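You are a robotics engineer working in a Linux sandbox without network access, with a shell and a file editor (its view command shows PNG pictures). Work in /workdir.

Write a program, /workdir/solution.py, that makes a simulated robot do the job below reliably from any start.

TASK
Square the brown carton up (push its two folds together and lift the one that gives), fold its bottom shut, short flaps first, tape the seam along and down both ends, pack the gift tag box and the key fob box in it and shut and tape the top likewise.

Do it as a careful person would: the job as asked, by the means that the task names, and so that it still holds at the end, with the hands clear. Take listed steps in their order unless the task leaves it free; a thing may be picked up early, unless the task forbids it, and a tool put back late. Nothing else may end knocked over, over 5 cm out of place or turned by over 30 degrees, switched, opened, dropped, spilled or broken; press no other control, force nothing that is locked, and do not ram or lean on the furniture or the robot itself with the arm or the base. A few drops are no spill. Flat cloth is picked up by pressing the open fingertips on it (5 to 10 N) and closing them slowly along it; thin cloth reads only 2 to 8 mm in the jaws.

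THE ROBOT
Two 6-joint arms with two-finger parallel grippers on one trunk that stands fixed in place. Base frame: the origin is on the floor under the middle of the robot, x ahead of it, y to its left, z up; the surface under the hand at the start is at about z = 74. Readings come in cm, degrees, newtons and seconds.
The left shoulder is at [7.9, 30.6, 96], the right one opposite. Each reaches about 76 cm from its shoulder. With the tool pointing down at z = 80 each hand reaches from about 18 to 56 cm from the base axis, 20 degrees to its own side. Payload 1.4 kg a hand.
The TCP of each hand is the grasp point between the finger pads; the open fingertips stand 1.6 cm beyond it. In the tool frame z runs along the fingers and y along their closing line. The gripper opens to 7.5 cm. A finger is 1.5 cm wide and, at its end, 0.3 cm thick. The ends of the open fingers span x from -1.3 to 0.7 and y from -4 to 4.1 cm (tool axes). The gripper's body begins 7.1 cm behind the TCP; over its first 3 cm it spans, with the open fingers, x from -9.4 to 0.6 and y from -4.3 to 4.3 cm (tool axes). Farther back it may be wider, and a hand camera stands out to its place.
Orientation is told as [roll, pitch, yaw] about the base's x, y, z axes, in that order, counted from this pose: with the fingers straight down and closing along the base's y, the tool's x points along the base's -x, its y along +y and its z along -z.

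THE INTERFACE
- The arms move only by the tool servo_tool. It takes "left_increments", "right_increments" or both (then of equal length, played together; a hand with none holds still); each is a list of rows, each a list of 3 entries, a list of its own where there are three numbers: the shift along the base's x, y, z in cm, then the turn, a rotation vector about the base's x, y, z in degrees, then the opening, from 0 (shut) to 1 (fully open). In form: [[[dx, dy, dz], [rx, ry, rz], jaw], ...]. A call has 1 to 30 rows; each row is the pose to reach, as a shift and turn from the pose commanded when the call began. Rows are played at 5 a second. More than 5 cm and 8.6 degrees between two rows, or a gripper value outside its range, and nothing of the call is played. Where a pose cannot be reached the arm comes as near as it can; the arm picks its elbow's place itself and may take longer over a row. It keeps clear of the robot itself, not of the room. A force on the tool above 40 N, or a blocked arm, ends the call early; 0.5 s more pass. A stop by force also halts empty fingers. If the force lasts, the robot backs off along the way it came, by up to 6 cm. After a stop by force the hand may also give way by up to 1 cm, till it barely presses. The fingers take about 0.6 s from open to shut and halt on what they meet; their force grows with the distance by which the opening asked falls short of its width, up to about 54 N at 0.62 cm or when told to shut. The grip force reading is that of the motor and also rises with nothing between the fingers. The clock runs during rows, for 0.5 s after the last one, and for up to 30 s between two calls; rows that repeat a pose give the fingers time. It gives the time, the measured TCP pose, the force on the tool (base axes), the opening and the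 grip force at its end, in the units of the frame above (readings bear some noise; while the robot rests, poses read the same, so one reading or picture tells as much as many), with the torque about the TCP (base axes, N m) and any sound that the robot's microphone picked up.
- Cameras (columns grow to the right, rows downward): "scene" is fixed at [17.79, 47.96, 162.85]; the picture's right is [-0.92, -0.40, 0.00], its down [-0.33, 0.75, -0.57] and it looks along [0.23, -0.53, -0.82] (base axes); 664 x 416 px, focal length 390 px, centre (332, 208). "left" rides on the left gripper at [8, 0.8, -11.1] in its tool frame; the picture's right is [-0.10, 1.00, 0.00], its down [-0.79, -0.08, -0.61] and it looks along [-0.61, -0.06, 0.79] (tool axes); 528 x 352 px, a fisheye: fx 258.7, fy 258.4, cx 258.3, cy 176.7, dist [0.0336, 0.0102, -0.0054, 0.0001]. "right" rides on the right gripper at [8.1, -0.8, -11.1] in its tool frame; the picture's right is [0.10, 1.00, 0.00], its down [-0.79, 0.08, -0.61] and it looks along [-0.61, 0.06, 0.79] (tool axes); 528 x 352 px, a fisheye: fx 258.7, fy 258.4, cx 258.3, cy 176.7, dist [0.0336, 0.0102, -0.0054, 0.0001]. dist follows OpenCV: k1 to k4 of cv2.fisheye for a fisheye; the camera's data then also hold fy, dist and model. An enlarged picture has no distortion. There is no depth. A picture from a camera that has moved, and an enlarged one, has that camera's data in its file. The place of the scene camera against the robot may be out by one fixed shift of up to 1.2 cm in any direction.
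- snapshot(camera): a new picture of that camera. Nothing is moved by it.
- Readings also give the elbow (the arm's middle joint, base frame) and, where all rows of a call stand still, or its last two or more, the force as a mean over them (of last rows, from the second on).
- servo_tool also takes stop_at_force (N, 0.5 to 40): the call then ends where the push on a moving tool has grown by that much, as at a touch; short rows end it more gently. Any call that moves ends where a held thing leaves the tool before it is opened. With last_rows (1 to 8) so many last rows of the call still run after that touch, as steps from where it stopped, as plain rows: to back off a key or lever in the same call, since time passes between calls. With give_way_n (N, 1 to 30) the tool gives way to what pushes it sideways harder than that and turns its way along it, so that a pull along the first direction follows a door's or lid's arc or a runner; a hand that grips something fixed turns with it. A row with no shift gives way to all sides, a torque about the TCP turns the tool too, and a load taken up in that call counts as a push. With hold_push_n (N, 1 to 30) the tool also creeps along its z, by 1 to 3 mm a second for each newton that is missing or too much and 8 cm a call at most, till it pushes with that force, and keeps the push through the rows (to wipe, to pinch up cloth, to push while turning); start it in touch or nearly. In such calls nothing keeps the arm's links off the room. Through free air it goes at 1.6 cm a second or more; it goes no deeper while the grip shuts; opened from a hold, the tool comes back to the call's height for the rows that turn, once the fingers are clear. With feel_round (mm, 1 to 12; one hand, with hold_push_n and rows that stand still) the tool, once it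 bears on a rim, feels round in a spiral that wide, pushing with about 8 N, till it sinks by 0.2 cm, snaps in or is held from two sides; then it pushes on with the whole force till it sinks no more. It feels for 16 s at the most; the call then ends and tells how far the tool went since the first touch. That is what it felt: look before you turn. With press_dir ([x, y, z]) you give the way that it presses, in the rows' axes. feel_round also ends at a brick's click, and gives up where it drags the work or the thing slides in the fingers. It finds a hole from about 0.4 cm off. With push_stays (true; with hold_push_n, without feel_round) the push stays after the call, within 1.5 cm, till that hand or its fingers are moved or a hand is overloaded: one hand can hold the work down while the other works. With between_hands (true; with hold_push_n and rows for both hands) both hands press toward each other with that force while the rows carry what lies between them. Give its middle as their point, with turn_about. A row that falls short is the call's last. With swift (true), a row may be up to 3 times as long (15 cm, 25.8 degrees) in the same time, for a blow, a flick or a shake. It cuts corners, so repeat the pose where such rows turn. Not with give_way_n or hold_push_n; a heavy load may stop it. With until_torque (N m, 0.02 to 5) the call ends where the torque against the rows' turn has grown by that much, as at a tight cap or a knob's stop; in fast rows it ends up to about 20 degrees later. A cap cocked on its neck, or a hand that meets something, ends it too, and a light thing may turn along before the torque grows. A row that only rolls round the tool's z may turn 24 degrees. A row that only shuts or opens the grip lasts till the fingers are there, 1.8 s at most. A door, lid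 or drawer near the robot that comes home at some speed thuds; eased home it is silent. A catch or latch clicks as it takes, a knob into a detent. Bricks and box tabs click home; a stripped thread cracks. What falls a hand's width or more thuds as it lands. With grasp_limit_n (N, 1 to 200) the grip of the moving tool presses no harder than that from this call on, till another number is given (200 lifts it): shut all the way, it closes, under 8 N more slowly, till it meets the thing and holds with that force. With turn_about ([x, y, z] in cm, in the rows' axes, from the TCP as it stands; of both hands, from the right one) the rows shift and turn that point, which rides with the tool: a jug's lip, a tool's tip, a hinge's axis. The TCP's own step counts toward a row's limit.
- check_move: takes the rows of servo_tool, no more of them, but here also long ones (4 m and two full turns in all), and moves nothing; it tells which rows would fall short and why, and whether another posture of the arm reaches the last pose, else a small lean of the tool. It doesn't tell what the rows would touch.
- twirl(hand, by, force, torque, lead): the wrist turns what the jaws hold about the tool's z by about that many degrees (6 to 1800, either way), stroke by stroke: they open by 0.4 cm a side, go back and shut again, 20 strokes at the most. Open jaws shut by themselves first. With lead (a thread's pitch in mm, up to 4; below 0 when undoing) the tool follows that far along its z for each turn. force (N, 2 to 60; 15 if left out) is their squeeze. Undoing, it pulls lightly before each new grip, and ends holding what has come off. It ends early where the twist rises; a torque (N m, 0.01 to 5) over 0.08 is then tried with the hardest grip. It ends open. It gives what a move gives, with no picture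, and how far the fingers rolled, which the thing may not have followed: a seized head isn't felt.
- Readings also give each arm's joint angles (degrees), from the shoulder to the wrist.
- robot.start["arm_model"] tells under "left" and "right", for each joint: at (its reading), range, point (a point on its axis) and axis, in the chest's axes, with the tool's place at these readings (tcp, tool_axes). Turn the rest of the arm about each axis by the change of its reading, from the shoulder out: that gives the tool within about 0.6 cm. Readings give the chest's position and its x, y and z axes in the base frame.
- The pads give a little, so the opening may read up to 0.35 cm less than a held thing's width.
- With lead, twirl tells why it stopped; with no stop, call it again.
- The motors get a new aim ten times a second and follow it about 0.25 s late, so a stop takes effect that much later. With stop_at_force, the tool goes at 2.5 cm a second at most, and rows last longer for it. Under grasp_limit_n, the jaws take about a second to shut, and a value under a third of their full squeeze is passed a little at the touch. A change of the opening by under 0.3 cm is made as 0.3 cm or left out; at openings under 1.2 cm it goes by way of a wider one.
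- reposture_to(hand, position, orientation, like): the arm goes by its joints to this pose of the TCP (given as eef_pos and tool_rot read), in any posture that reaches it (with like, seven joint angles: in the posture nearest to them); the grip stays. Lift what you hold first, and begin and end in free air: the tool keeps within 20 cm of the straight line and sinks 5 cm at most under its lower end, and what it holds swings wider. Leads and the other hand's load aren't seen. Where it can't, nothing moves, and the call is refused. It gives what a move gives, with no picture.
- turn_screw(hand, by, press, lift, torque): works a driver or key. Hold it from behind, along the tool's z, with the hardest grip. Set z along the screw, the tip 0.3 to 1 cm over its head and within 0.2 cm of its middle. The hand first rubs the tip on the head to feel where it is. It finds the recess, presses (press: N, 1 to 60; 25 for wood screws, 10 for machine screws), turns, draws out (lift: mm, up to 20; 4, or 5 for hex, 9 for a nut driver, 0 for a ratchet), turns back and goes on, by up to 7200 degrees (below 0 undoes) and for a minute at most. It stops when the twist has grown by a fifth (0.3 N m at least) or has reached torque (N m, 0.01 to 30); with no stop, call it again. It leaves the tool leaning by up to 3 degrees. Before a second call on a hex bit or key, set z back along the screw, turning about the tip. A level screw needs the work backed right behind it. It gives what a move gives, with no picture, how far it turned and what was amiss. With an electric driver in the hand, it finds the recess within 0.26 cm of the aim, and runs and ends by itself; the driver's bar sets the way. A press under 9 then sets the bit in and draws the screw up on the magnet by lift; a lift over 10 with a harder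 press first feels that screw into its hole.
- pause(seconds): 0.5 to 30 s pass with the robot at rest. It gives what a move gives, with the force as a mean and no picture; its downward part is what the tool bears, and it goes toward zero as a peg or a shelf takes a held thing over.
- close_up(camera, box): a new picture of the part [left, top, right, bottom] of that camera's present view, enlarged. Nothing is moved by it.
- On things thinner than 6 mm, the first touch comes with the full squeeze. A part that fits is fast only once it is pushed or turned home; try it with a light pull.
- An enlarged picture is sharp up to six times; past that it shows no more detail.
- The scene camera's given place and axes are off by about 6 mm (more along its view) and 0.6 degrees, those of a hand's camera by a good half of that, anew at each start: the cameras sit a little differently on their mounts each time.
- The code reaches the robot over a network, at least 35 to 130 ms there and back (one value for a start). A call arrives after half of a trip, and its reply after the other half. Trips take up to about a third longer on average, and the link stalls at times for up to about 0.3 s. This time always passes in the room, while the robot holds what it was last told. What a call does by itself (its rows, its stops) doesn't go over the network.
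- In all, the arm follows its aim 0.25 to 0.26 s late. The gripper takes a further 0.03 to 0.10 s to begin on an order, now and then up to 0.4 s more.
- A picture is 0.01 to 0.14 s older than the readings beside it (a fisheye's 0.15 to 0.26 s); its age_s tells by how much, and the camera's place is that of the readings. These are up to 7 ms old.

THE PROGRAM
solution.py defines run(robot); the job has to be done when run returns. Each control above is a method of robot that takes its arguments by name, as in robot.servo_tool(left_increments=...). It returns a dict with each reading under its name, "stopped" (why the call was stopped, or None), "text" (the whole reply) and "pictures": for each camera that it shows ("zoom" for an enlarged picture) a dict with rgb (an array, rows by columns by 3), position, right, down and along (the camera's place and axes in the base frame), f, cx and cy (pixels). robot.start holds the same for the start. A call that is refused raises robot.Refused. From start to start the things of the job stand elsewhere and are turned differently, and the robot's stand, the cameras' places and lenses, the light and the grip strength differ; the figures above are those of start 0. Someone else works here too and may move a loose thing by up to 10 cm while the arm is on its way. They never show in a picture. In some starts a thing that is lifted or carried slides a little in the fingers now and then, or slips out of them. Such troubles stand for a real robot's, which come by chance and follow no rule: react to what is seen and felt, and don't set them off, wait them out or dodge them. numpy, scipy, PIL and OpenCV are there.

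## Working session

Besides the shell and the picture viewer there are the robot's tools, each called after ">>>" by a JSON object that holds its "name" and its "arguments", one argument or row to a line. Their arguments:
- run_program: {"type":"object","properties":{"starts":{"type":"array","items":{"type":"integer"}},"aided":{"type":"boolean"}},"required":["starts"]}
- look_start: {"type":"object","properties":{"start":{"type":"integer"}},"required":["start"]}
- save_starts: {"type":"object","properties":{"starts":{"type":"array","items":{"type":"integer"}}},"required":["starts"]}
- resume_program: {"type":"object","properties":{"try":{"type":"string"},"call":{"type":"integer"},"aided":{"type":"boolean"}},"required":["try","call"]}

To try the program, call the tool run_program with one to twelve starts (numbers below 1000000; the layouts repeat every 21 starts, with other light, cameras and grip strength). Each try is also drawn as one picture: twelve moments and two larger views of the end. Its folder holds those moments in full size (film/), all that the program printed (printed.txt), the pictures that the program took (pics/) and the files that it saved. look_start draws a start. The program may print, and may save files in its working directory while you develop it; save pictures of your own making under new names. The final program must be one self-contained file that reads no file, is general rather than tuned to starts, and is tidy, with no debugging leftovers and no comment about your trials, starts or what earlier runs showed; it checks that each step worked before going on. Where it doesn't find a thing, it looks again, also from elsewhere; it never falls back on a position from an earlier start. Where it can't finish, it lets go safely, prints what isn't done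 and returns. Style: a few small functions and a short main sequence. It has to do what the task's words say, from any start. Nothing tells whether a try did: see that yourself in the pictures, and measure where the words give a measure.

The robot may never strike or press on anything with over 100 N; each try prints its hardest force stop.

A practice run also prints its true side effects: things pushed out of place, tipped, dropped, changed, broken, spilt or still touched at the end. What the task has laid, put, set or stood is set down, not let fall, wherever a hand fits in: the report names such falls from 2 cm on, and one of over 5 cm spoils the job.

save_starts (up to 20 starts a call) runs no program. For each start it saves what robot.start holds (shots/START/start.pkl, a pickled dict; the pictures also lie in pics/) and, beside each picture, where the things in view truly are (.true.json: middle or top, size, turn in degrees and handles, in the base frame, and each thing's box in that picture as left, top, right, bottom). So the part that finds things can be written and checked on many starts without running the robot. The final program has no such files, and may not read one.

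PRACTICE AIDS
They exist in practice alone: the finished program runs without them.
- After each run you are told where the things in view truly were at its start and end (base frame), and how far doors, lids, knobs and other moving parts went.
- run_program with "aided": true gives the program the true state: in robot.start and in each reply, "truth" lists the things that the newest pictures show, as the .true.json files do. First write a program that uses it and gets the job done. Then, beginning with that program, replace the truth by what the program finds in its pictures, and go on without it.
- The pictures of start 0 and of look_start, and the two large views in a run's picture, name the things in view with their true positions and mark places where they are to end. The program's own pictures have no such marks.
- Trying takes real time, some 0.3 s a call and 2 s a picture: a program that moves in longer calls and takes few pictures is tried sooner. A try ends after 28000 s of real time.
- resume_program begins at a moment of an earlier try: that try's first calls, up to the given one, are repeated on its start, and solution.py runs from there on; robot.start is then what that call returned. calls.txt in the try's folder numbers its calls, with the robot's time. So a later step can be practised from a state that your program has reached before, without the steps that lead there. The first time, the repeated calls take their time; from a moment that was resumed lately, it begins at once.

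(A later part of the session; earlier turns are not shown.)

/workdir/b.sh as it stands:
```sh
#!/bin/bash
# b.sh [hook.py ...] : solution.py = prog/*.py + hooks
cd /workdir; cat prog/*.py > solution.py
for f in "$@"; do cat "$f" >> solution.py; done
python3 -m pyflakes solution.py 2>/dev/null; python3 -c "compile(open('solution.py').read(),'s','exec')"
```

```bash
cd /workdir; cat lg.sh sm.sh rs.sh; ls runs | tail -8; ls runs/125_start38 | head; grep -n "roller\|seat\|heard\|Trouble\|=====" runs/125_start38/log.txt | sed -n 1,60p | cut -c1-220
```

```text
#!/bin/bash
# lg.sh RUN [from-call] [to-call] [width]
cd /workdir; awk -v a=${2:-0} -v b=${3:-9999} '{n=substr($1,2)+0; if(n>=a&&n<=b) print}' runs/$1/log.txt | sed 's/ tilt0//; s/  */ /g; s/\[ /[/g; s/ \]/]/g; s/ carton \[/ [/' | cut -c1-${4:-190}
#!/bin/bash
# sm.sh RUN : the notable lines of a log
cd /workdir; ./lg.sh $1 0 9999 ${2:-170} | grep -E "=====|Trouble|NOT FOUND|STOP|REFUSED|MOVED|calib|find<(square|turn_to|fold_near|fold_far|tape_shut|place|lay_out)|seat|heard: [^r]|heard: .*[^p]$|Done|Not done|out of reach" | grep -v "find<tape_shut.* gun"
#!/bin/bash
# rs.sh RUN CALL 'python: ONLY = ...' : build for resume_program
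cd /workdir; python3 - "$@" > tmp/_resume.py <<'P'
import sys,pickle
S=pickle.load(open(f'runs/{sys.argv[1]}/states.pkl','rb')); n=int(sys.argv[2])
a,b=pickle.loads(S[n-1]),pickle.loads(S.get(n,S[n-1])); b['n']=n
b['arms']=[(y[0],x[1],x[2],x[3],*y[4:]) for x,y in zip(a['arms'],b['arms'])]
print('RESUME =',repr(pickle.dumps(b))); print(sys.argv[3])
P
./b.sh dev/hook.py tmp/_resume.py
123_start32
124_start32
125_start33
125_start35
125_start36
125_start38
125_start39
125_start40
calls.txt
data.pkl
film
film.png
log.txt
pics
printed.txt
solution.py
states.pkl
1:[0 0s] ===== finding the things
8:[49 64s] ===== making room
20:[149 231s] ===== squaring the carton up
32:[197 323s] ===== folding the bottom shut
45:[229 385s] Trouble: the brown carton may have been moved
60:[277 470s] ===== taping the bottom
65:[296 503s]   seat 0.80 (array([9.4, 1.4, 1.9]), array([ 0. , -0.3,  2.6]))
66:[296 503s] Trouble: the tape gun has slid in the fingers
73:[329 567s]   seat 0.94 (array([9.2, 1.4, 2.3]), array([-0.1, -0.2,  2.3]))
74:[330 571s] run_tape<tape_shut heard: rip
75:[330 571s]   roller [-11.6   0.4  -4.5] push [ 5.4 -1.4 -0.7] axis [-0.1  0.4] slope 89 slack 22 [ 43.3  -1.3 -17.9] z86.6 tilt0 th
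76:[331 574s] run_tape<tape_shut heard: rip, rip
77:[331 574s]   roller [-11.6   0.6  -0.8] push [ 5.5 -0.4  0.6] axis [0.1 0.8] slope 89 slack 22 [ 43.3  -1.2 -17.8] z86.6 tilt0 th
78:[332 580s] run_tape<tape_shut heard: rip
79:[332 580s]   roller [-10.1   0.3   1.1] push [-0.  -0.4 -6.2] axis [-0.1  0.5] slope 88 slack 26 [ 43.3  -1.2 -17.9] z86.6 tilt0 th
80:[333 582s]   roller [-8.5  0.1  1. ] push [ 0.4  0.1 -6. ] axis [0.6 0.1] slope 86 slack 32 [ 43.3  -1.2 -17.9] z86.6 tilt0 th
82:[336 596s] run_tape<tape_shut heard: rip, rip, rip, rip
83:[337 602s] run_tape<tape_shut heard: rip, rip, rip, rip
84:[338 604s] run_tape<tape_shut heard: rip, rip
85:[338 604s]   roller [10.   0.7  0.9] push [ 0.7  0.6 -5.4] axis [0.5 1.1] slope 44 slack 34 [ 43.3  -1.3 -17.8] z86.6 tilt0 th
87:[341 616s]   roller [13.  -0.2 -0.6] push [-0.4 -0.4 -0.4] axis [-0.2 -0.4] slope 44 slack 31 [ 43.3  -1.3 -17.9] z86.6 tilt0 th
88:[342 618s] run_tape<tape_shut heard: rip
89:[342 618s]   roller [10.5 -0.2  1.2] push [-4.2  1.5 -0.8] axis [ 1.6 -2.5] slope 40 slack 31 [ 43.7  -1.5 -16.4] z86.6 tilt0 th
90:[343 621s] run_tape<tape_shut heard: snap
91:[343 621s]   roller [5.9 1.5 1.1] push [-1.1 -0.6 -4. ] axis [ 8.2 -5.2] slope 34 slack 24 [ 43.7  -1.5 -16.4] z86.6 tilt0 th
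92:[344 623s] run_tape<tape_shut heard: rip
93:[344 623s]   roller [15.  -0.2 -4.6] push [-0.8 -0.8 -1. ] axis [ 0.  -0.7] slope 44 slack 25 [ 43.7  -1.5 -16.4] z86.6 tilt0 th
95:[347 633s] run_tape<tape_shut heard: snap
96:[347 633s]   roller [20.4 -0.2  4.3] push [-0.1  0.2 -0.1] axis [-0.1 -0.6] slope 75 slack 33 [ 43.6  -1.6 -16.4] z86.6 tilt0 th
103:[379 691s]   seat 0.95 (array([9.1, 1.4, 2.4]), array([-0.3, -0.3,  2.2]))
104:[380 696s] run_tape<tape_shut heard: rip
105:[380 696s]   roller [-11.7   0.3  -4.7] push [ 5.3 -0.3 -0.6] axis [-0.2  0.2] slope 89 slack 21 [ 43.9  -0.9 -17.1] z86.6 tilt0 th
106:[381 698s] run_tape<tape_shut heard: rip
107:[381 698s]   roller [-11.6   0.5  -0.5] push [ 5.5 -1.5  0.1] axis [0.1 0.9] slope 89 slack 21 [ 43.9  -0.9 -17.1] z86.6 tilt0 th
108:[382 705s] run_tape<tape_shut heard: rip
109:[382 705s]   roller [-10.1   0.4   0.9] push [ 0.1 -0.2 -5.9] axis [0.1 0.6] slope 88 slack 25 [ 43.9  -0.9 -17.1] z86.6 tilt0 th
110:[383 706s] run_tape<tape_shut heard: rip
111:[383 706s]   roller [-8.3  0.2  0.9] push [ 0.4  0.2 -5.8] axis [0.7 0.3] slope 87 slack 32 [ 43.9  -0.9 -17.1] z86.6 tilt0 th
113:[386 720s] run_tape<tape_shut heard: rip, rip, rip
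114:[387 726s] run_tape<tape_shut heard: rip, rip, rip, rip
115:[388 729s] run_tape<tape_shut heard: rip, rip
116:[388 729s]   roller [10.   0.5  0.8] push [ 1.2  1.4 -4.6] axis [0.4 1.2] slope 45 slack 34 [ 43.9  -1.  -17.1] z86.6 tilt0 th
118:[391 741s]   roller [13.1 -0.1 -0.8] push [-1.  -0.9 -0.8] axis [-0.2 -0.4] slope 44 slack 31 [ 43.9  -1.  -17.1] z86.6 tilt0 th
119:[392 743s] run_tape<tape_shut heard: rip, snap
120:[392 743s]   roller [7.  2.8 1.7] push [0.  0.5 0.3] axis [ 7.7 -0.3] slope 37 slack 31 [ 43.9  -1.  -17.1] z86.6 tilt0 th
121:[393 746s]   roller [5.9 1.7 0.9] push [ 0.8  0.9 -1.8] axis [ 7.9 -4.8] slope 34 slack 24 [ 43.9  -1.  -17.1] z86.6 tilt0 th
122:[394 748s] run_tape<tape_shut heard: rip
123:[394 748s]   roller [14.8 -0.2 -4.5] push [0.6 0.9 0. ] axis [-0.2 -1. ] slope 43 slack 25 [ 43.9  -1.  -17.1] z86.6 tilt0 th
125:[397 758s] run_tape<tape_shut heard: snap
126:[397 758s]   roller [20.5 -0.1  4.1] push [-0.1  0.4  0.2] axis [-0.1 -0.4] slope 75 slack 33 [ 43.9  -1.  -17.2] z86.6 tilt0 th
130:[414 788s] Trouble: the brown carton may have been moved
137:[444 834s]   seat 0.52 (array([9.9, 1.4, 1.7]), array([ 0.6, -0.4,  2.3]))
138:[445 838s]   roller [-11.7   0.2  -4.7] push [ 5.3 -0.1 -0.4] axis [-0.1  0.3] slope 89 slack 22 [ 44.1  -0.5 -17.5] z86.6 tilt0 th
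139:[446 841s] run_tape<tape_shut heard: rip, rip
140:[446 841s]   roller [-11.6   0.4  -0.6] push [5.4 0.1 0.1] axis [0.1 0.5] slope 89 slack 22 [ 44.1  -0.5 -17.5] z86.6 tilt0 th
141:[447 847s]   roller [-11.7   1.5  -1.9] push [ 2.   0.1 -0.9] axis [3.2 3.2] slope 87 slack 25 [ 44.1  -0.5 -17.5] z86.6 tilt0 th
142:[447 847s] Trouble: the roller hasn't come over the far edge
143:[448 852s] travel<lay_back heard: snap
146:[461 872s] Trouble: it didn't work to tape the seam
```

```bash
cd /workdir; for r in runs/125_* runs/118_* runs/111_*; do echo "== $r"; grep -E "roller" $r/log.txt | sed 's/  */ /g; s/\[ /[/g' | awk '{ if ($0 ~ /slope (3[0-9]|4[0-9]) /) print }' | cut -c1-120; done 2>/dev/null | head -150
```

```text
== runs/125_start33
[331 622s] roller [9.9 0.3 1.2] push [0.6 0.7 -5.6] axis [0.5 0.5] slope 44 slack 33 [44.7 -1.8 -18. ] z86.6 tilt0 th
[334 635s] roller [13. -0.3 -0.6] push [-0.6 -0.3 -0.4] axis [-0.2 -0.7] slope 44 slack 30 [44.7 -1.8 -18. ] z86.6 tilt0
[335 637s] roller [11.9 -0.2 -0.2] push [-7.8 -1.5 -1.8] axis [1.2 -1.2] slope 43 slack 30 [44.8 -1.9 -17.8] z86.6 tilt0
[336 640s] roller [11.8 -0.7 -3.5] push [-9.1 -2.7 -3.2] axis [1.2 -2.8] slope 43 slack 23 [44.8 -1.9 -17.8] z86.6 tilt0
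[337 642s] roller [15.1 -0.1 -4.8] push [-1. -1.1 -1. ] axis [-0.1 -0.4] slope 44 slack 24 [44.8 -1.9 -17.8] z86.6 tilt0
== runs/125_start35
[312 592s] roller [10.2 0.4 1. ] push [-0.1 -0.1 -6.2] axis [0.5 0.6] slope 45 slack 35 [44.6 -2.4 -17.2] z86.6 tilt0 th
[315 605s] roller [13.1 0. -0.9] push [-1.2 -1.3 -1. ] axis [-0.1 -0.2] slope 44 slack 32 [44.6 -2.4 -17.2] z86.6 tilt0 
[316 607s] roller [11.7 0.3 -0.6] push [-7. -0.8 -0.9] axis [1. -0.3] slope 43 slack 32 [44.6 -2.4 -17.3] z86.6 tilt0 th
[317 610s] roller [11.8 -0. -4.2] push [-8.3 -2. -2.5] axis [1.2 -1.4] slope 43 slack 25 [44.6 -2.4 -17.2] z86.6 tilt0 t
[318 612s] roller [15.2 0.1 -5.1] push [-0.9 -1. -0.9] axis [-0.1 0.1] slope 44 slack 26 [44.6 -2.4 -17.2] z86.6 tilt0 t
[592 1148s] roller [10.1 0.6 1. ] push [0.6 0.6 -5.2] axis [0.5 0.6] slope 45 slack 27 [44.5 -3.8 160.8] z79.2 tilt0 th
[595 1160s] roller [13. -0.2 -0.9] push [-0.2 -0.1 -0.4] axis [-0.2 -0.3] slope 44 slack 25 [44.5 -3.8 160.8] z79.2 tilt
[596 1162s] roller [11.9 0.6 -0.8] push [-7.6 -1.4 -1.2] axis [0.6 0.5] slope 43 slack 25 [44.5 -3.8 160.8] z79.2 tilt0 
[597 1165s] roller [11.9 0.1 -4.7] push [-7.2 -0.7 -0.9] axis [0.5 -0.2] slope 43 slack 19 [44.5 -3.8 160.8] z79.2 tilt0
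[598 1168s] roller [15. 0. -5.1] push [0.7 0.9 0.9] axis [-0.2 0. ] slope 44 slack 20 [44.5 -3.8 160.8] z79.2 tilt0 th
== runs/125_start36
[313 582s] roller [10. 0.5 1. ] push [-0.3 -0.6 -6.4] axis [0.8 0.9] slope 45 slack 35 [44.6 -1.7 -18.2] z86.6 tilt0 th
[316 595s] roller [13. -0.3 -0.7] push [-0.7 -0.7 -0.9] axis [-0. -0.7] slope 44 slack 33 [44.6 -1.7 -18.2] z86.6 tilt0 
[317 598s] roller [11.4 0.3 -0.4] push [-6.8 -0.9 -1. ] axis [1.6 -0.4] slope 43 slack 32 [44.8 -1.8 -17. ] z86.6 tilt0 
[318 600s] roller [11.5 -0.1 -3.9] push [-7.1 -0.9 -1.4] axis [1.2 -1.5] slope 43 slack 25 [44.8 -1.8 -17. ] z86.6 tilt0
[319 602s] roller [15. -0.1 -5. ] push [0.6 1.1 0.7] axis [-0.4 -0.3] slope 44 slack 26 [44.8 -1.8 -17. ] z86.6 tilt0 th
[539 1044s] roller [10.2 0.4 1. ] push [0.4 0.5 -5.4] axis [0.2 0.6] slope 45 slack 30 [45. -2.5 160.7] z79.2 tilt0 th
[542 1057s] roller [12.9 -0.3 -0.7] push [0.4 0.6 0.3] axis [-0.2 -0.7] slope 44 slack 28 [45. -2.5 160.7] z79.2 tilt0 t
[543 1059s] roller [11.5 0.2 -0.3] push [-6.3 -0.1 -0.6] axis [0.9 -0.2] slope 42 slack 28 [45. -2.5 160.6] z79.2 tilt0 
[544 1062s] roller [11.6 -0. -4.2] push [-6.8 -0.4 -1.2] axis [0.8 -0.8] slope 43 slack 22 [45. -2.5 160.6] z79.2 tilt0 
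[545 1064s] roller [14.9 0.1 -5. ] push [1. 1.3 1. ] axis [-0.5 -0.1] slope 44 slack 23 [45. -2.5 160.6] z79.2 tilt0 th
== runs/125_start38
[338 604s] roller [10. 0.7 0.9] push [0.7 0.6 -5.4] axis [0.5 1.1] slope 44 slack 34 [43.3 -1.3 -17.8] z86.6 tilt0 th
[341 616s] roller [13. -0.2 -0.6] push [-0.4 -0.4 -0.4] axis [-0.2 -0.4] slope 44 slack 31 [43.3 -1.3 -17.9] z86.6 tilt0
[342 618s] roller [10.5 -0.2 1.2] push [-4.2 1.5 -0.8] axis [1.6 -2.5] slope 40 slack 31 [43.7 -1.5 -16.4] z86.6 tilt0 t
[343 621s] roller [5.9 1.5 1.1] push [-1.1 -0.6 -4. ] axis [8.2 -5.2] slope 34 slack 24 [43.7 -1.5 -16.4] z86.6 tilt0 th
[344 623s] roller [15. -0.2 -4.6] push [-0.8 -0.8 -1. ] axis [0. -0.7] slope 44 slack 25 [43.7 -1.5 -16.4] z86.6 tilt0 t
[388 729s] roller [10. 0.5 0.8] push [1.2 1.4 -4.6] axis [0.4 1.2] slope 45 slack 34 [43.9 -1. -17.1] z86.6 tilt0 th
[391 741s] roller [13.1 -0.1 -0.8] push [-1. -0.9 -0.8] axis [-0.2 -0.4] slope 44 slack 31 [43.9 -1. -17.1] z86.6 tilt0 
[392 743s] roller [7. 2.8 1.7] push [0. 0.5 0.3] axis [7.7 -0.3] slope 37 slack 31 [43.9 -1. -17.1] z86.6 tilt0 th
[393 746s] roller [5.9 1.7 0.9] push [0.8 0.9 -1.8] axis [7.9 -4.8] slope 34 slack 24 [43.9 -1. -17.1] z86.6 tilt0 th
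[394 748s] roller [14.8 -0.2 -4.5] push [0.6 0.9 0. ] axis [-0.2 -1. ] slope 43 slack 25 [43.9 -1. -17.1] z86.6 tilt0 th
== runs/125_start39
[292 547s] roller [10.1 0.4 1.1] push [-0.8 -1. -7. ] axis [0.9 0.5] slope 45 slack 35 [44.5 -1.8 -18. ] z86.6 tilt0 th
[295 560s] roller [13.3 -0.1 -0.8] push [-2. -2.5 -2.1] axis [-0. -0.3] slope 44 slack 32 [44.5 -1.8 -18. ] z86.6 tilt0 
[296 562s] roller [11.5 0.5 -0.3] push [-7.6 -2.1 -1.9] axis [1.7 -0.4] slope 43 slack 32 [44.5 -1.8 -18. ] z86.6 tilt0 
[297 565s] roller [11.5 -0.2 -3.7] push [-7.8 -1.7 -2.2] axis [1.3 -1.8] slope 43 slack 25 [44.5 -1.8 -18. ] z86.6 tilt0
[298 567s] roller [15. 0. -4.9] push [-0.7 -0.7 -0.6] axis [-0. -0.3] slope 44 slack 26 [44.5 -1.8 -18. ] z86.6 tilt0 th
[589 1134s] roller [10. 0.5 1.2] push [0.2 0.1 -6. ] axis [0.5 0.4] slope 44 slack 32 [44.8 -2.6 158.5] z79.2 tilt0 th
[592 1146s] roller [13.1 0. -0.8] push [-2. -2.2 -2.1] axis [0.2 -0.2] slope 44 slack 31 [44.8 -2.6 158.7] z79.2 tilt0 t
[593 1149s] roller [11.5 0.5 -0.6] push [-6.5 -0.5 -0.6] axis [1. 0.3] slope 42 slack 30 [44.8 -2.6 158.6] z79.2 tilt0 t
[594 1151s] roller [11.6 0. -4.5] push [-5.5 1. 0.2] axis [0.7 -0.4] slope 43 slack 25 [44.8 -2.6 158.6] z79.2 tilt0 th
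[595 1154s] roller [14.8 -0.2 -5. ] push [1.6 1.9 1.4] axis [-0.1 -0.1] slope 44 slack 26 [44.8 -2.6 158.6] z79.2 tilt0 
== runs/125_start40
[293 531s] roller [10. 0.4 1.1] push [0.3 0.1 -6. ] axis [0.5 0.7] slope 44 slack 33 [45.1 -1.8 -18.3] z86.6 tilt0 th
[296 544s] roller [13.2 -0.2 -0.7] push [-1.6 -1.8 -1.6] axis [-0.2 -0.7] slope 44 slack 30 [45.1 -1.8 -18.3] z86.6 tilt
[297 546s] roller [11.6 0.1 -0.2] push [-7.3 -1.2 -1.4] axis [1.3 -1.2] slope 43 slack 30 [45.4 -2. -16.6] z86.6 tilt0 t
[298 549s] roller [11.6 -0.5 -3.5] push [-9.1 -2.9 -3.5] axis [1.4 -2.7] slope 43 slack 24 [45.4 -2. -16.7] z86.6 tilt0 
[299 551s] roller [15.1 -0.1 -5. ] push [-0.2 0.2 -0. ] axis [-0.3 -0.3] slope 44 slack 24 [45.4 -2. -16.7] z86.6 tilt0 
[519 974s] roller [10.1 0.5 1.1] push [-0.2 -0.4 -6.4] axis [0.5 0.6] slope 44 slack 29 [45.2 -1.9 160.8] z79.2 tilt0 th
[522 986s] roller [13. -0.3 -0.7] push [-0.9 -0.8 -1.2] axis [-0. -0.7] slope 44 slack 27 [45.2 -1.9 160.8] z79.2 tilt0 
[523 989s] roller [12.1 -0.1 -0.5] push [-7.7 -1. -1.5] axis [0.5 -0.7] slope 43 slack 27 [45.2 -1.9 160.8] z79.2 tilt0 
[524 991s] roller [12.2 -0.7 -4.1] push [-8.2 -1. -2.3] axis [0.4 -2. ] slope 43 slack 22 [45.2 -1.9 160.8] z79.2 tilt0 
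[525 993s] roller [15.1 -0.1 -4.9] push [-0.7 -0.5 -0.7] axis [-0.1 -0.4] slope 44 slack 23 [45.2 -1.9 160.8] z79.2 tilt
== runs/118_start26
[373 680s] roller [10.2 0.6 0.7] push [-0.5 -0.7 -6.4] axis [0.7 1.3] slope 45 slack 35 [44.9 -1.8 -17.8] z86.6 tilt0 th
[376 692s] roller [13.1 -0.1 -0.8] push [-1.2 -1.4 -1.1] axis [-0.1 -0.3] slope 44 slack 33 [44.9 -1.8 -17.9] z86.6 tilt
[377 694s] roller [12.1 -0.1 -0.6] push [-7.3 -0.7 -1.1] axis [0.6 -0.7] slope 43 slack 33 [44.9 -1.8 -17.9] z86.6 tilt0
[378 697s] roller [12.1 -0.4 -4.2] push [-7.8 -0.9 -1.6] axis [0.5 -1.6] slope 44 slack 26 [44.9 -1.8 -17.7] z86.6 tilt0
[379 699s] roller [15. -0.1 -5. ] push [-0.4 -0.3 -0.4] axis [0.1 -0.2] slope 44 slack 27 [44.9 -1.8 -17.6] z86.6 tilt0 
[594 1112s] roller [10.3 0.6 0.8] push [-0.1 -0.1 -5.7] axis [0.4 1. ] slope 45 slack 31 [45.1 -2.6 161.3] z79.2 tilt0 t
[597 1124s] roller [13. -0.2 -0.8] push [-0.5 -0.4 -1. ] axis [-0.1 -0.6] slope 44 slack 29 [45.1 -2.6 161.4] z79.2 tilt
[598 1127s] roller [12.2 0.2 -0.8] push [-7.7 -1.3 -1.3] axis [0.2 0.2] slope 43 slack 29 [45.1 -2.6 161.4] z79.2 tilt0 
[599 1129s] roller [12.2 -0.1 -4.6] push [-7.8 -1.1 -1.5] axis [0.2 -0.5] slope 43 slack 24 [45.1 -2.6 161.3] z79.2 tilt
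[600 1132s] roller [14.9 0.1 -5.1] push [0.4 0.6 0.1] axis [-0.2 -0.1] slope 44 slack 25 [45.1 -2.6 161.3] z79.2 tilt0 t
== runs/118_start28
[267 496s] roller [10.1 0.4 1.2] push [-0.3 -0.5 -6.6] axis [0.6 0.7] slope 44 slack 36 [44.4 -2. -17.7] z86.6 tilt0 th
[270 508s] roller [13. -0. -0.8] push [-1.1 -1.3 -1.2] axis [-0. -0.3] slope 44 slack 33 [44.4 -2. -17.7] z86.6 tilt0 th
[271 511s] roller [11.7 0.2 -0.5] push [-7.2 -0.8 -1.1] axis [1.3 -0.7] slope 43 slack 33 [44.4 -2. -17.7] z86.6 tilt0 t
[272 513s] roller [11.8 -0.1 -4.2] push [-8. -1.6 -2.1] axis [1.3 -1.4] slope 43 slack 26 [44.4 -2. -17.6] z86.6 tilt0 t
[273 516s] roller [14.9 0.1 -5. ] push [0.1 -0. -0.2] axis [-0.1 0.1] slope 44 slack 27 [44.4 -2. -17.6] z86.6 tilt0 th
== runs/118_start30
[278 538s] roller [10.1 0.5 1.1] push [-0.8 -1.2 -7.1] axis [0.8 0.7] slope 44 slack 35 [44.6 -1.7 -18.6] z86.6 tilt0 th
[281 551s] roller [13.1 -0.2 -0.8] push [-0.8 -0.9 -1.1] axis [-0. -0.6] slope 44 slack 33 [44.6 -1.7 -18.6] z86.6 tilt0
[282 553s] roller [11.7 0.3 -0.6] push [-7. -0.8 -0.8] axis [1.4 -0.4] slope 43 slack 33 [44.8 -1.8 -17.1] z86.6 tilt0 t
[283 556s] roller [11.7 -0.3 -3.9] push [-8.1 -1.7 -2.4] axis [1.4 -2. ] slope 43 slack 26 [44.8 -1.8 -17.1] z86.6 tilt0
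[284 558s] roller [14.9 0.1 -5. ] push [0.5 0.6 0.4] axis [-0.1 -0. ] slope 44 slack 26 [44.8 -1.8 -17.1] z86.6 tilt0 th
[499 992s] roller [10.2 0.6 1.1] push [-1.3 -1.5 -7.7] axis [0.8 0.5] slope 44 slack 30 [45.1 -2.5 161.5] z79.2 tilt0 th
[502 1005s] roller [13. -0.3 -0.7] push [-0.5 -0.3 -0.9] axis [-0. -0.8] slope 44 slack 28 [45.1 -2.4 161.5] z79.2 tilt0
[503 1008s] roller [11.9 0.2 -0.7] push [-6.6 -0.1 -0.2] axis [0.6 0. ] slope 43 slack 28 [45.1 -2.4 161.5] z79.2 tilt0 
[504 1010s] roller [11.9 -0.3 -4.4] push [-6.9 -0.1 -0.8] axis [0.6 -1. ] slope 43 slack 23 [45.1 -2.5 161.5] z79.2 tilt
[505 1013s] roller [15. -0.1 -5. ] push [0.4 0.6 0.1] axis [-0.2 -0.2] slope 44 slack 23 [45.1 -2.5 161.5] z79.2 tilt0 t
== runs/118_start32
[298 578s] roller [10.1 0.6 1.1] push [-1.2 -1.7 -7.3] axis [0.8 1. ] slope 45 slack 36 [44.9 -1.9 -18.1] z86.6 tilt0 th
[301 591s] roller [13.2 -0.1 -0.7] push [-2.3 -2.7 -2.3] axis [0.1 -0.3] slope 44 slack 33 [44.9 -1.9 -18.1] z86.6 tilt0
[302 593s] roller [11.3 0.5 -0.4] push [-7. -1.3 -1.4] axis [1.8 -0.2] slope 42 slack 33 [44.9 -1.9 -18.2] z86.6 tilt0 t
[303 596s] roller [11.4 -0. -4.1] push [-6.9 -0.7 -1.5] axis [1.7 -1.3] slope 42 slack 26 [44.9 -2. -18.2] z86.6 tilt0 t
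[304 598s] roller [14.9 0.1 -5.1] push [0.5 0.5 0.5] axis [-0. 0.1] slope 44 slack 27 [44.9 -1.9 -18.2] z86.6 tilt0 th
[623 1217s] roller [12. 1.2 -1.6] push [-0.5 0.7 -2.6] axis [-1.4 3.6] slope 48 slack 29 [42.4 -5.2 158.4] z79.2 tilt0 t
[626 1229s] roller [13. 0.4 -1.2] push [-1. -1.6 -1.2] axis [-0. 1.] slope 43 slack 28 [42.3 -5.4 159. ] z79.2 tilt0 th
[627 1232s] roller [8.3 3. 0.3] push [-0.3 1.2 1.7] axis [4.3 3.4] slope 37 slack 27 [42.1 -6. 162.3] z79.2 tilt0 th
[628 1234s] roller [7.6 2.2 -1.7] push [-3.3 -0.9 -3.1] axis [5.4 0.5] slope 36 slack 21 [42.1 -6. 162.3] z79.2 tilt0 th
[629 1236s] roller [14.8 0.5 -5.4] push [1.3 0.8 1.5] axis [-0.3 1.4] slope 43 slack 22 [41.9 -6.4 164.5] z79.2 tilt0 th
== runs/111_start21
[304 586s] roller [9.6 0.4 1. ] push [-0.7 -1. -6.9] axis [0.6 0.8] slope 44 slack 38 [44.8 -1.9 -18.7] z86.6 tilt0 th
[307 599s] roller [13.2 0. -1.3] push [-1.8 -2.4 -1.8] axis [-0. 0.1] slope 44 slack 35 [44.8 -1.9 -18.6] z86.6 tilt0 th
[308 603s] roller [11.5 0.1 -4.8] push [-6.4 -0.1 -0.8] axis [1.1 -0.9] slope 43 slack 27 [44.8 -1.9 -18.5] z86.6 tilt0 
[309 606s] roller [14.9 0.1 -5.7] push [0.9 1. 0.9] axis [-0.3 0.3] slope 44 slack 28 [44.8 -1.9 -18.5] z86.6 tilt0 th
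== runs/111_start22
[327 601s] roller [9.5 0.4 1.1] push [0.1 -0.2 -6.3] axis [0.4 0.9] slope 44 slack 37 [44.4 -2.1 -18. ] z86.6 tilt0 th
[330 614s] roller [12.9 0.1 -1.3] push [-0.6 -0.9 -0.7] axis [0.1 -0. ] slope 44 slack 34 [44.4 -2.1 -18. ] z86.6 tilt0 
[331 618s] roller [11.9 -0.1 -5. ] push [-6.6 -0.1 -0.7] axis [0.6 -0.7] slope 43 slack 26 [44.4 -2.1 -17.9] z86.6 tilt0
[332 621s] roller [14.8 0. -5.6] push [1.3 1.4 1.3] axis [-0.3 0.4] slope 44 slack 27 [44.4 -2.1 -17.9] z86.6 tilt0 th
[371 724s] roller [9.5 0.2 1.2] push [-0.1 -0.2 -6.5] axis [0.7 0.2] slope 44 slack 36 [44.6 -1.6 -18.4] z86.6 tilt0 th
[374 737s] roller [13. -0.1 -1.2] push [-0.9 -1.2 -1.1] axis [0. -0.2] slope 44 slack 33 [44.6 -1.6 -18.4] z86.6 tilt0 t
[375 741s] roller [12.1 -0.3 -4.8] push [-8. -1.3 -1.6] axis [0.6 -1.2] slope 44 slack 26 [44.6 -1.7 -18.5] z86.6 tilt0 
[376 744s] roller [15.1 0. -5.5] push [-1.1 -1.3 -1.2] axis [0. -0.1] slope 44 slack 26 [44.6 -1.7 -18.4] z86.6 tilt0 th
[417 848s] roller [9.5 0.3 1.2] push [-0.6 -1. -7. ] axis [0.7 0.6] slope 44 slack 35 [44.9 -1.2 -18.7] z86.6 tilt0 th
[420 861s] roller [12.9 -0.1 -1.2] push [-0.5 -0.8 -0.7] axis [0.1 -0.2] slope 44 slack 32 [44.9 -1.2 -18.8] z86.6 tilt0
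[421 865s] roller [12. -0.3 -4.8] push [-7.5 -0.8 -1.2] axis [0.7 -1.1] slope 43 slack 25 [44.9 -1.2 -18.7] z86.6 tilt0 
[422 867s] roller [15. -0.1 -5.5] push [0.2 0.4 0.2] axis [0. -0.1] slope 44 slack 26 [44.9 -1.2 -18.7] z86.6 tilt0 th
[636 1289s] roller [9.5 0.4 1.2] push [-0.6 -0.6 -6.7] axis [0.7 0.2] slope 44 slack 32 [44.6 -2.6 159. ] z79.2 tilt0 th
[639 1302s] roller [12.8 -0. -1.2] push [-0. -0.1 -0.3] axis [0.1 -0.3] slope 44 slack 31 [44.6 -2.6 159.1] z79.2 tilt0 
[640 1306s] roller [11.9 0.3 -5.2] push [-7. -0.8 -0.7] axis [0.4 0.4] slope 43 slack 26 [44.6 -2.6 159.1] z79.2 tilt0 t
[641 1309s] roller [14.8 0.1 -5.5] push [0.7 0.9 0.9] axis [-0.2 0. ] slope 44 slack 27 [44.7 -2.6 159.1] z79.2 tilt0 th
== runs/111_start23
[324 602s] roller [9.5 0.3 1. ] push [0.2 0.3 -5.9] axis [0.5 0.5] slope 44 slack 36 [44.4 -2.5 -18.4] z86.6 tilt0 th
[327 614s] roller [13.1 -0.2 -1.2] push [-0.7 -0.6 -0.7] axis [-0.1 -0.4] slope 44 slack 32 [44.4 -2.5 -18.4] z86.6 tilt
[328 619s] roller [11.7 -0.2 -4.5] push [-8.2 -2. -2.5] axis [1.5 -1.6] slope 43 slack 25 [44.4 -2.5 -18.3] z86.6 tilt0 
[329 621s] roller [15. 0. -5.5] push [-0.4 -0.3 -0.2] axis [0. -0.1] slope 44 slack 25 [44.4 -2.5 -18.3] z86.6 tilt0 th
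[558 1077s] roller [9.6 0.5 1.1] push [-1.1 -1.2 -7.1] axis [0.7 0.7] slope 44 slack 28 [44.3 -3.9 159.3] z79.2 tilt0 th
[561 1089s] roller [13.2 -0.2 -1.3] push [-1.4 -1.4 -1.3] axis [0. -0.4] slope 44 slack 27 [44.4 -3.9 159.2] z79.2 tilt0
[562 1094s] roller [11.8 0. -5. ] push [-7. -0.6 -1.2] axis [0.8 -0.5] slope 43 slack 20 [44.4 -3.9 159.3] z79.2 tilt0 t
[563 1096s] roller [15.1 -0. -5.3] push [-0.9 -1. -0.8] axis [-0.1 -0.2] slope 44 slack 21 [44.4 -3.9 159.3] z79.2 tilt0
== runs/111_start25
[310 569s] roller [9.3 0.3 1.2] push [0.2 0.1 -6. ] axis [0.7 0.4] slope 44 slack 36 [44.6 -2.8 -18.4] z86.6 tilt0 th
[313 582s] roller [13.2 -0. -1.2] push [-2. -2.5 -2.2] axis [-0. -0.3] slope 44 slack 33 [44.6 -2.8 -18.5] z86.6 tilt0 t
[314 586s] roller [11.8 -0.3 -4.7] push [-7.4 -0.8 -1.6] axis [1. -1.4] slope 43 slack 25 [44.6 -2.8 -18.4] z86.6 tilt0 
[315 589s] roller [14.9 0.2 -5.5] push [-0.3 -0.6 -0.2] axis [0.1 0.2] slope 44 slack 26 [44.6 -2.8 -18.4] z86.6 tilt0 t
[529 1017s] roller [9.4 0.6 1.3] push [-0.7 -1. -6.8] axis [0.6 0.6] slope 44 slack 32 [44.8 -2.3 159.8] z79.2 tilt0 th
[532 1030s] roller [13.1 -0.1 -1.3] push [-1.2 -1.3 -1.2] axis [-0.2 -0.2] slope 44 slack 30 [44.8 -2.3 159.8] z79.2 til
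[533 1034s] roller [11.6 0.3 -5.1] push [-6.4 -0.2 -0.5] axis [0.9 0. ] slope 43 slack 25 [44.8 -2.3 159.8] z79.2 tilt0 
[534 1036s] roller [14.9 0.2 -5.5] push [-0. -0.1 -0.1] axis [-0.1 0.1] slope 44 slack 25 [44.8 -2.3 159.8] z79.2 tilt0 
```

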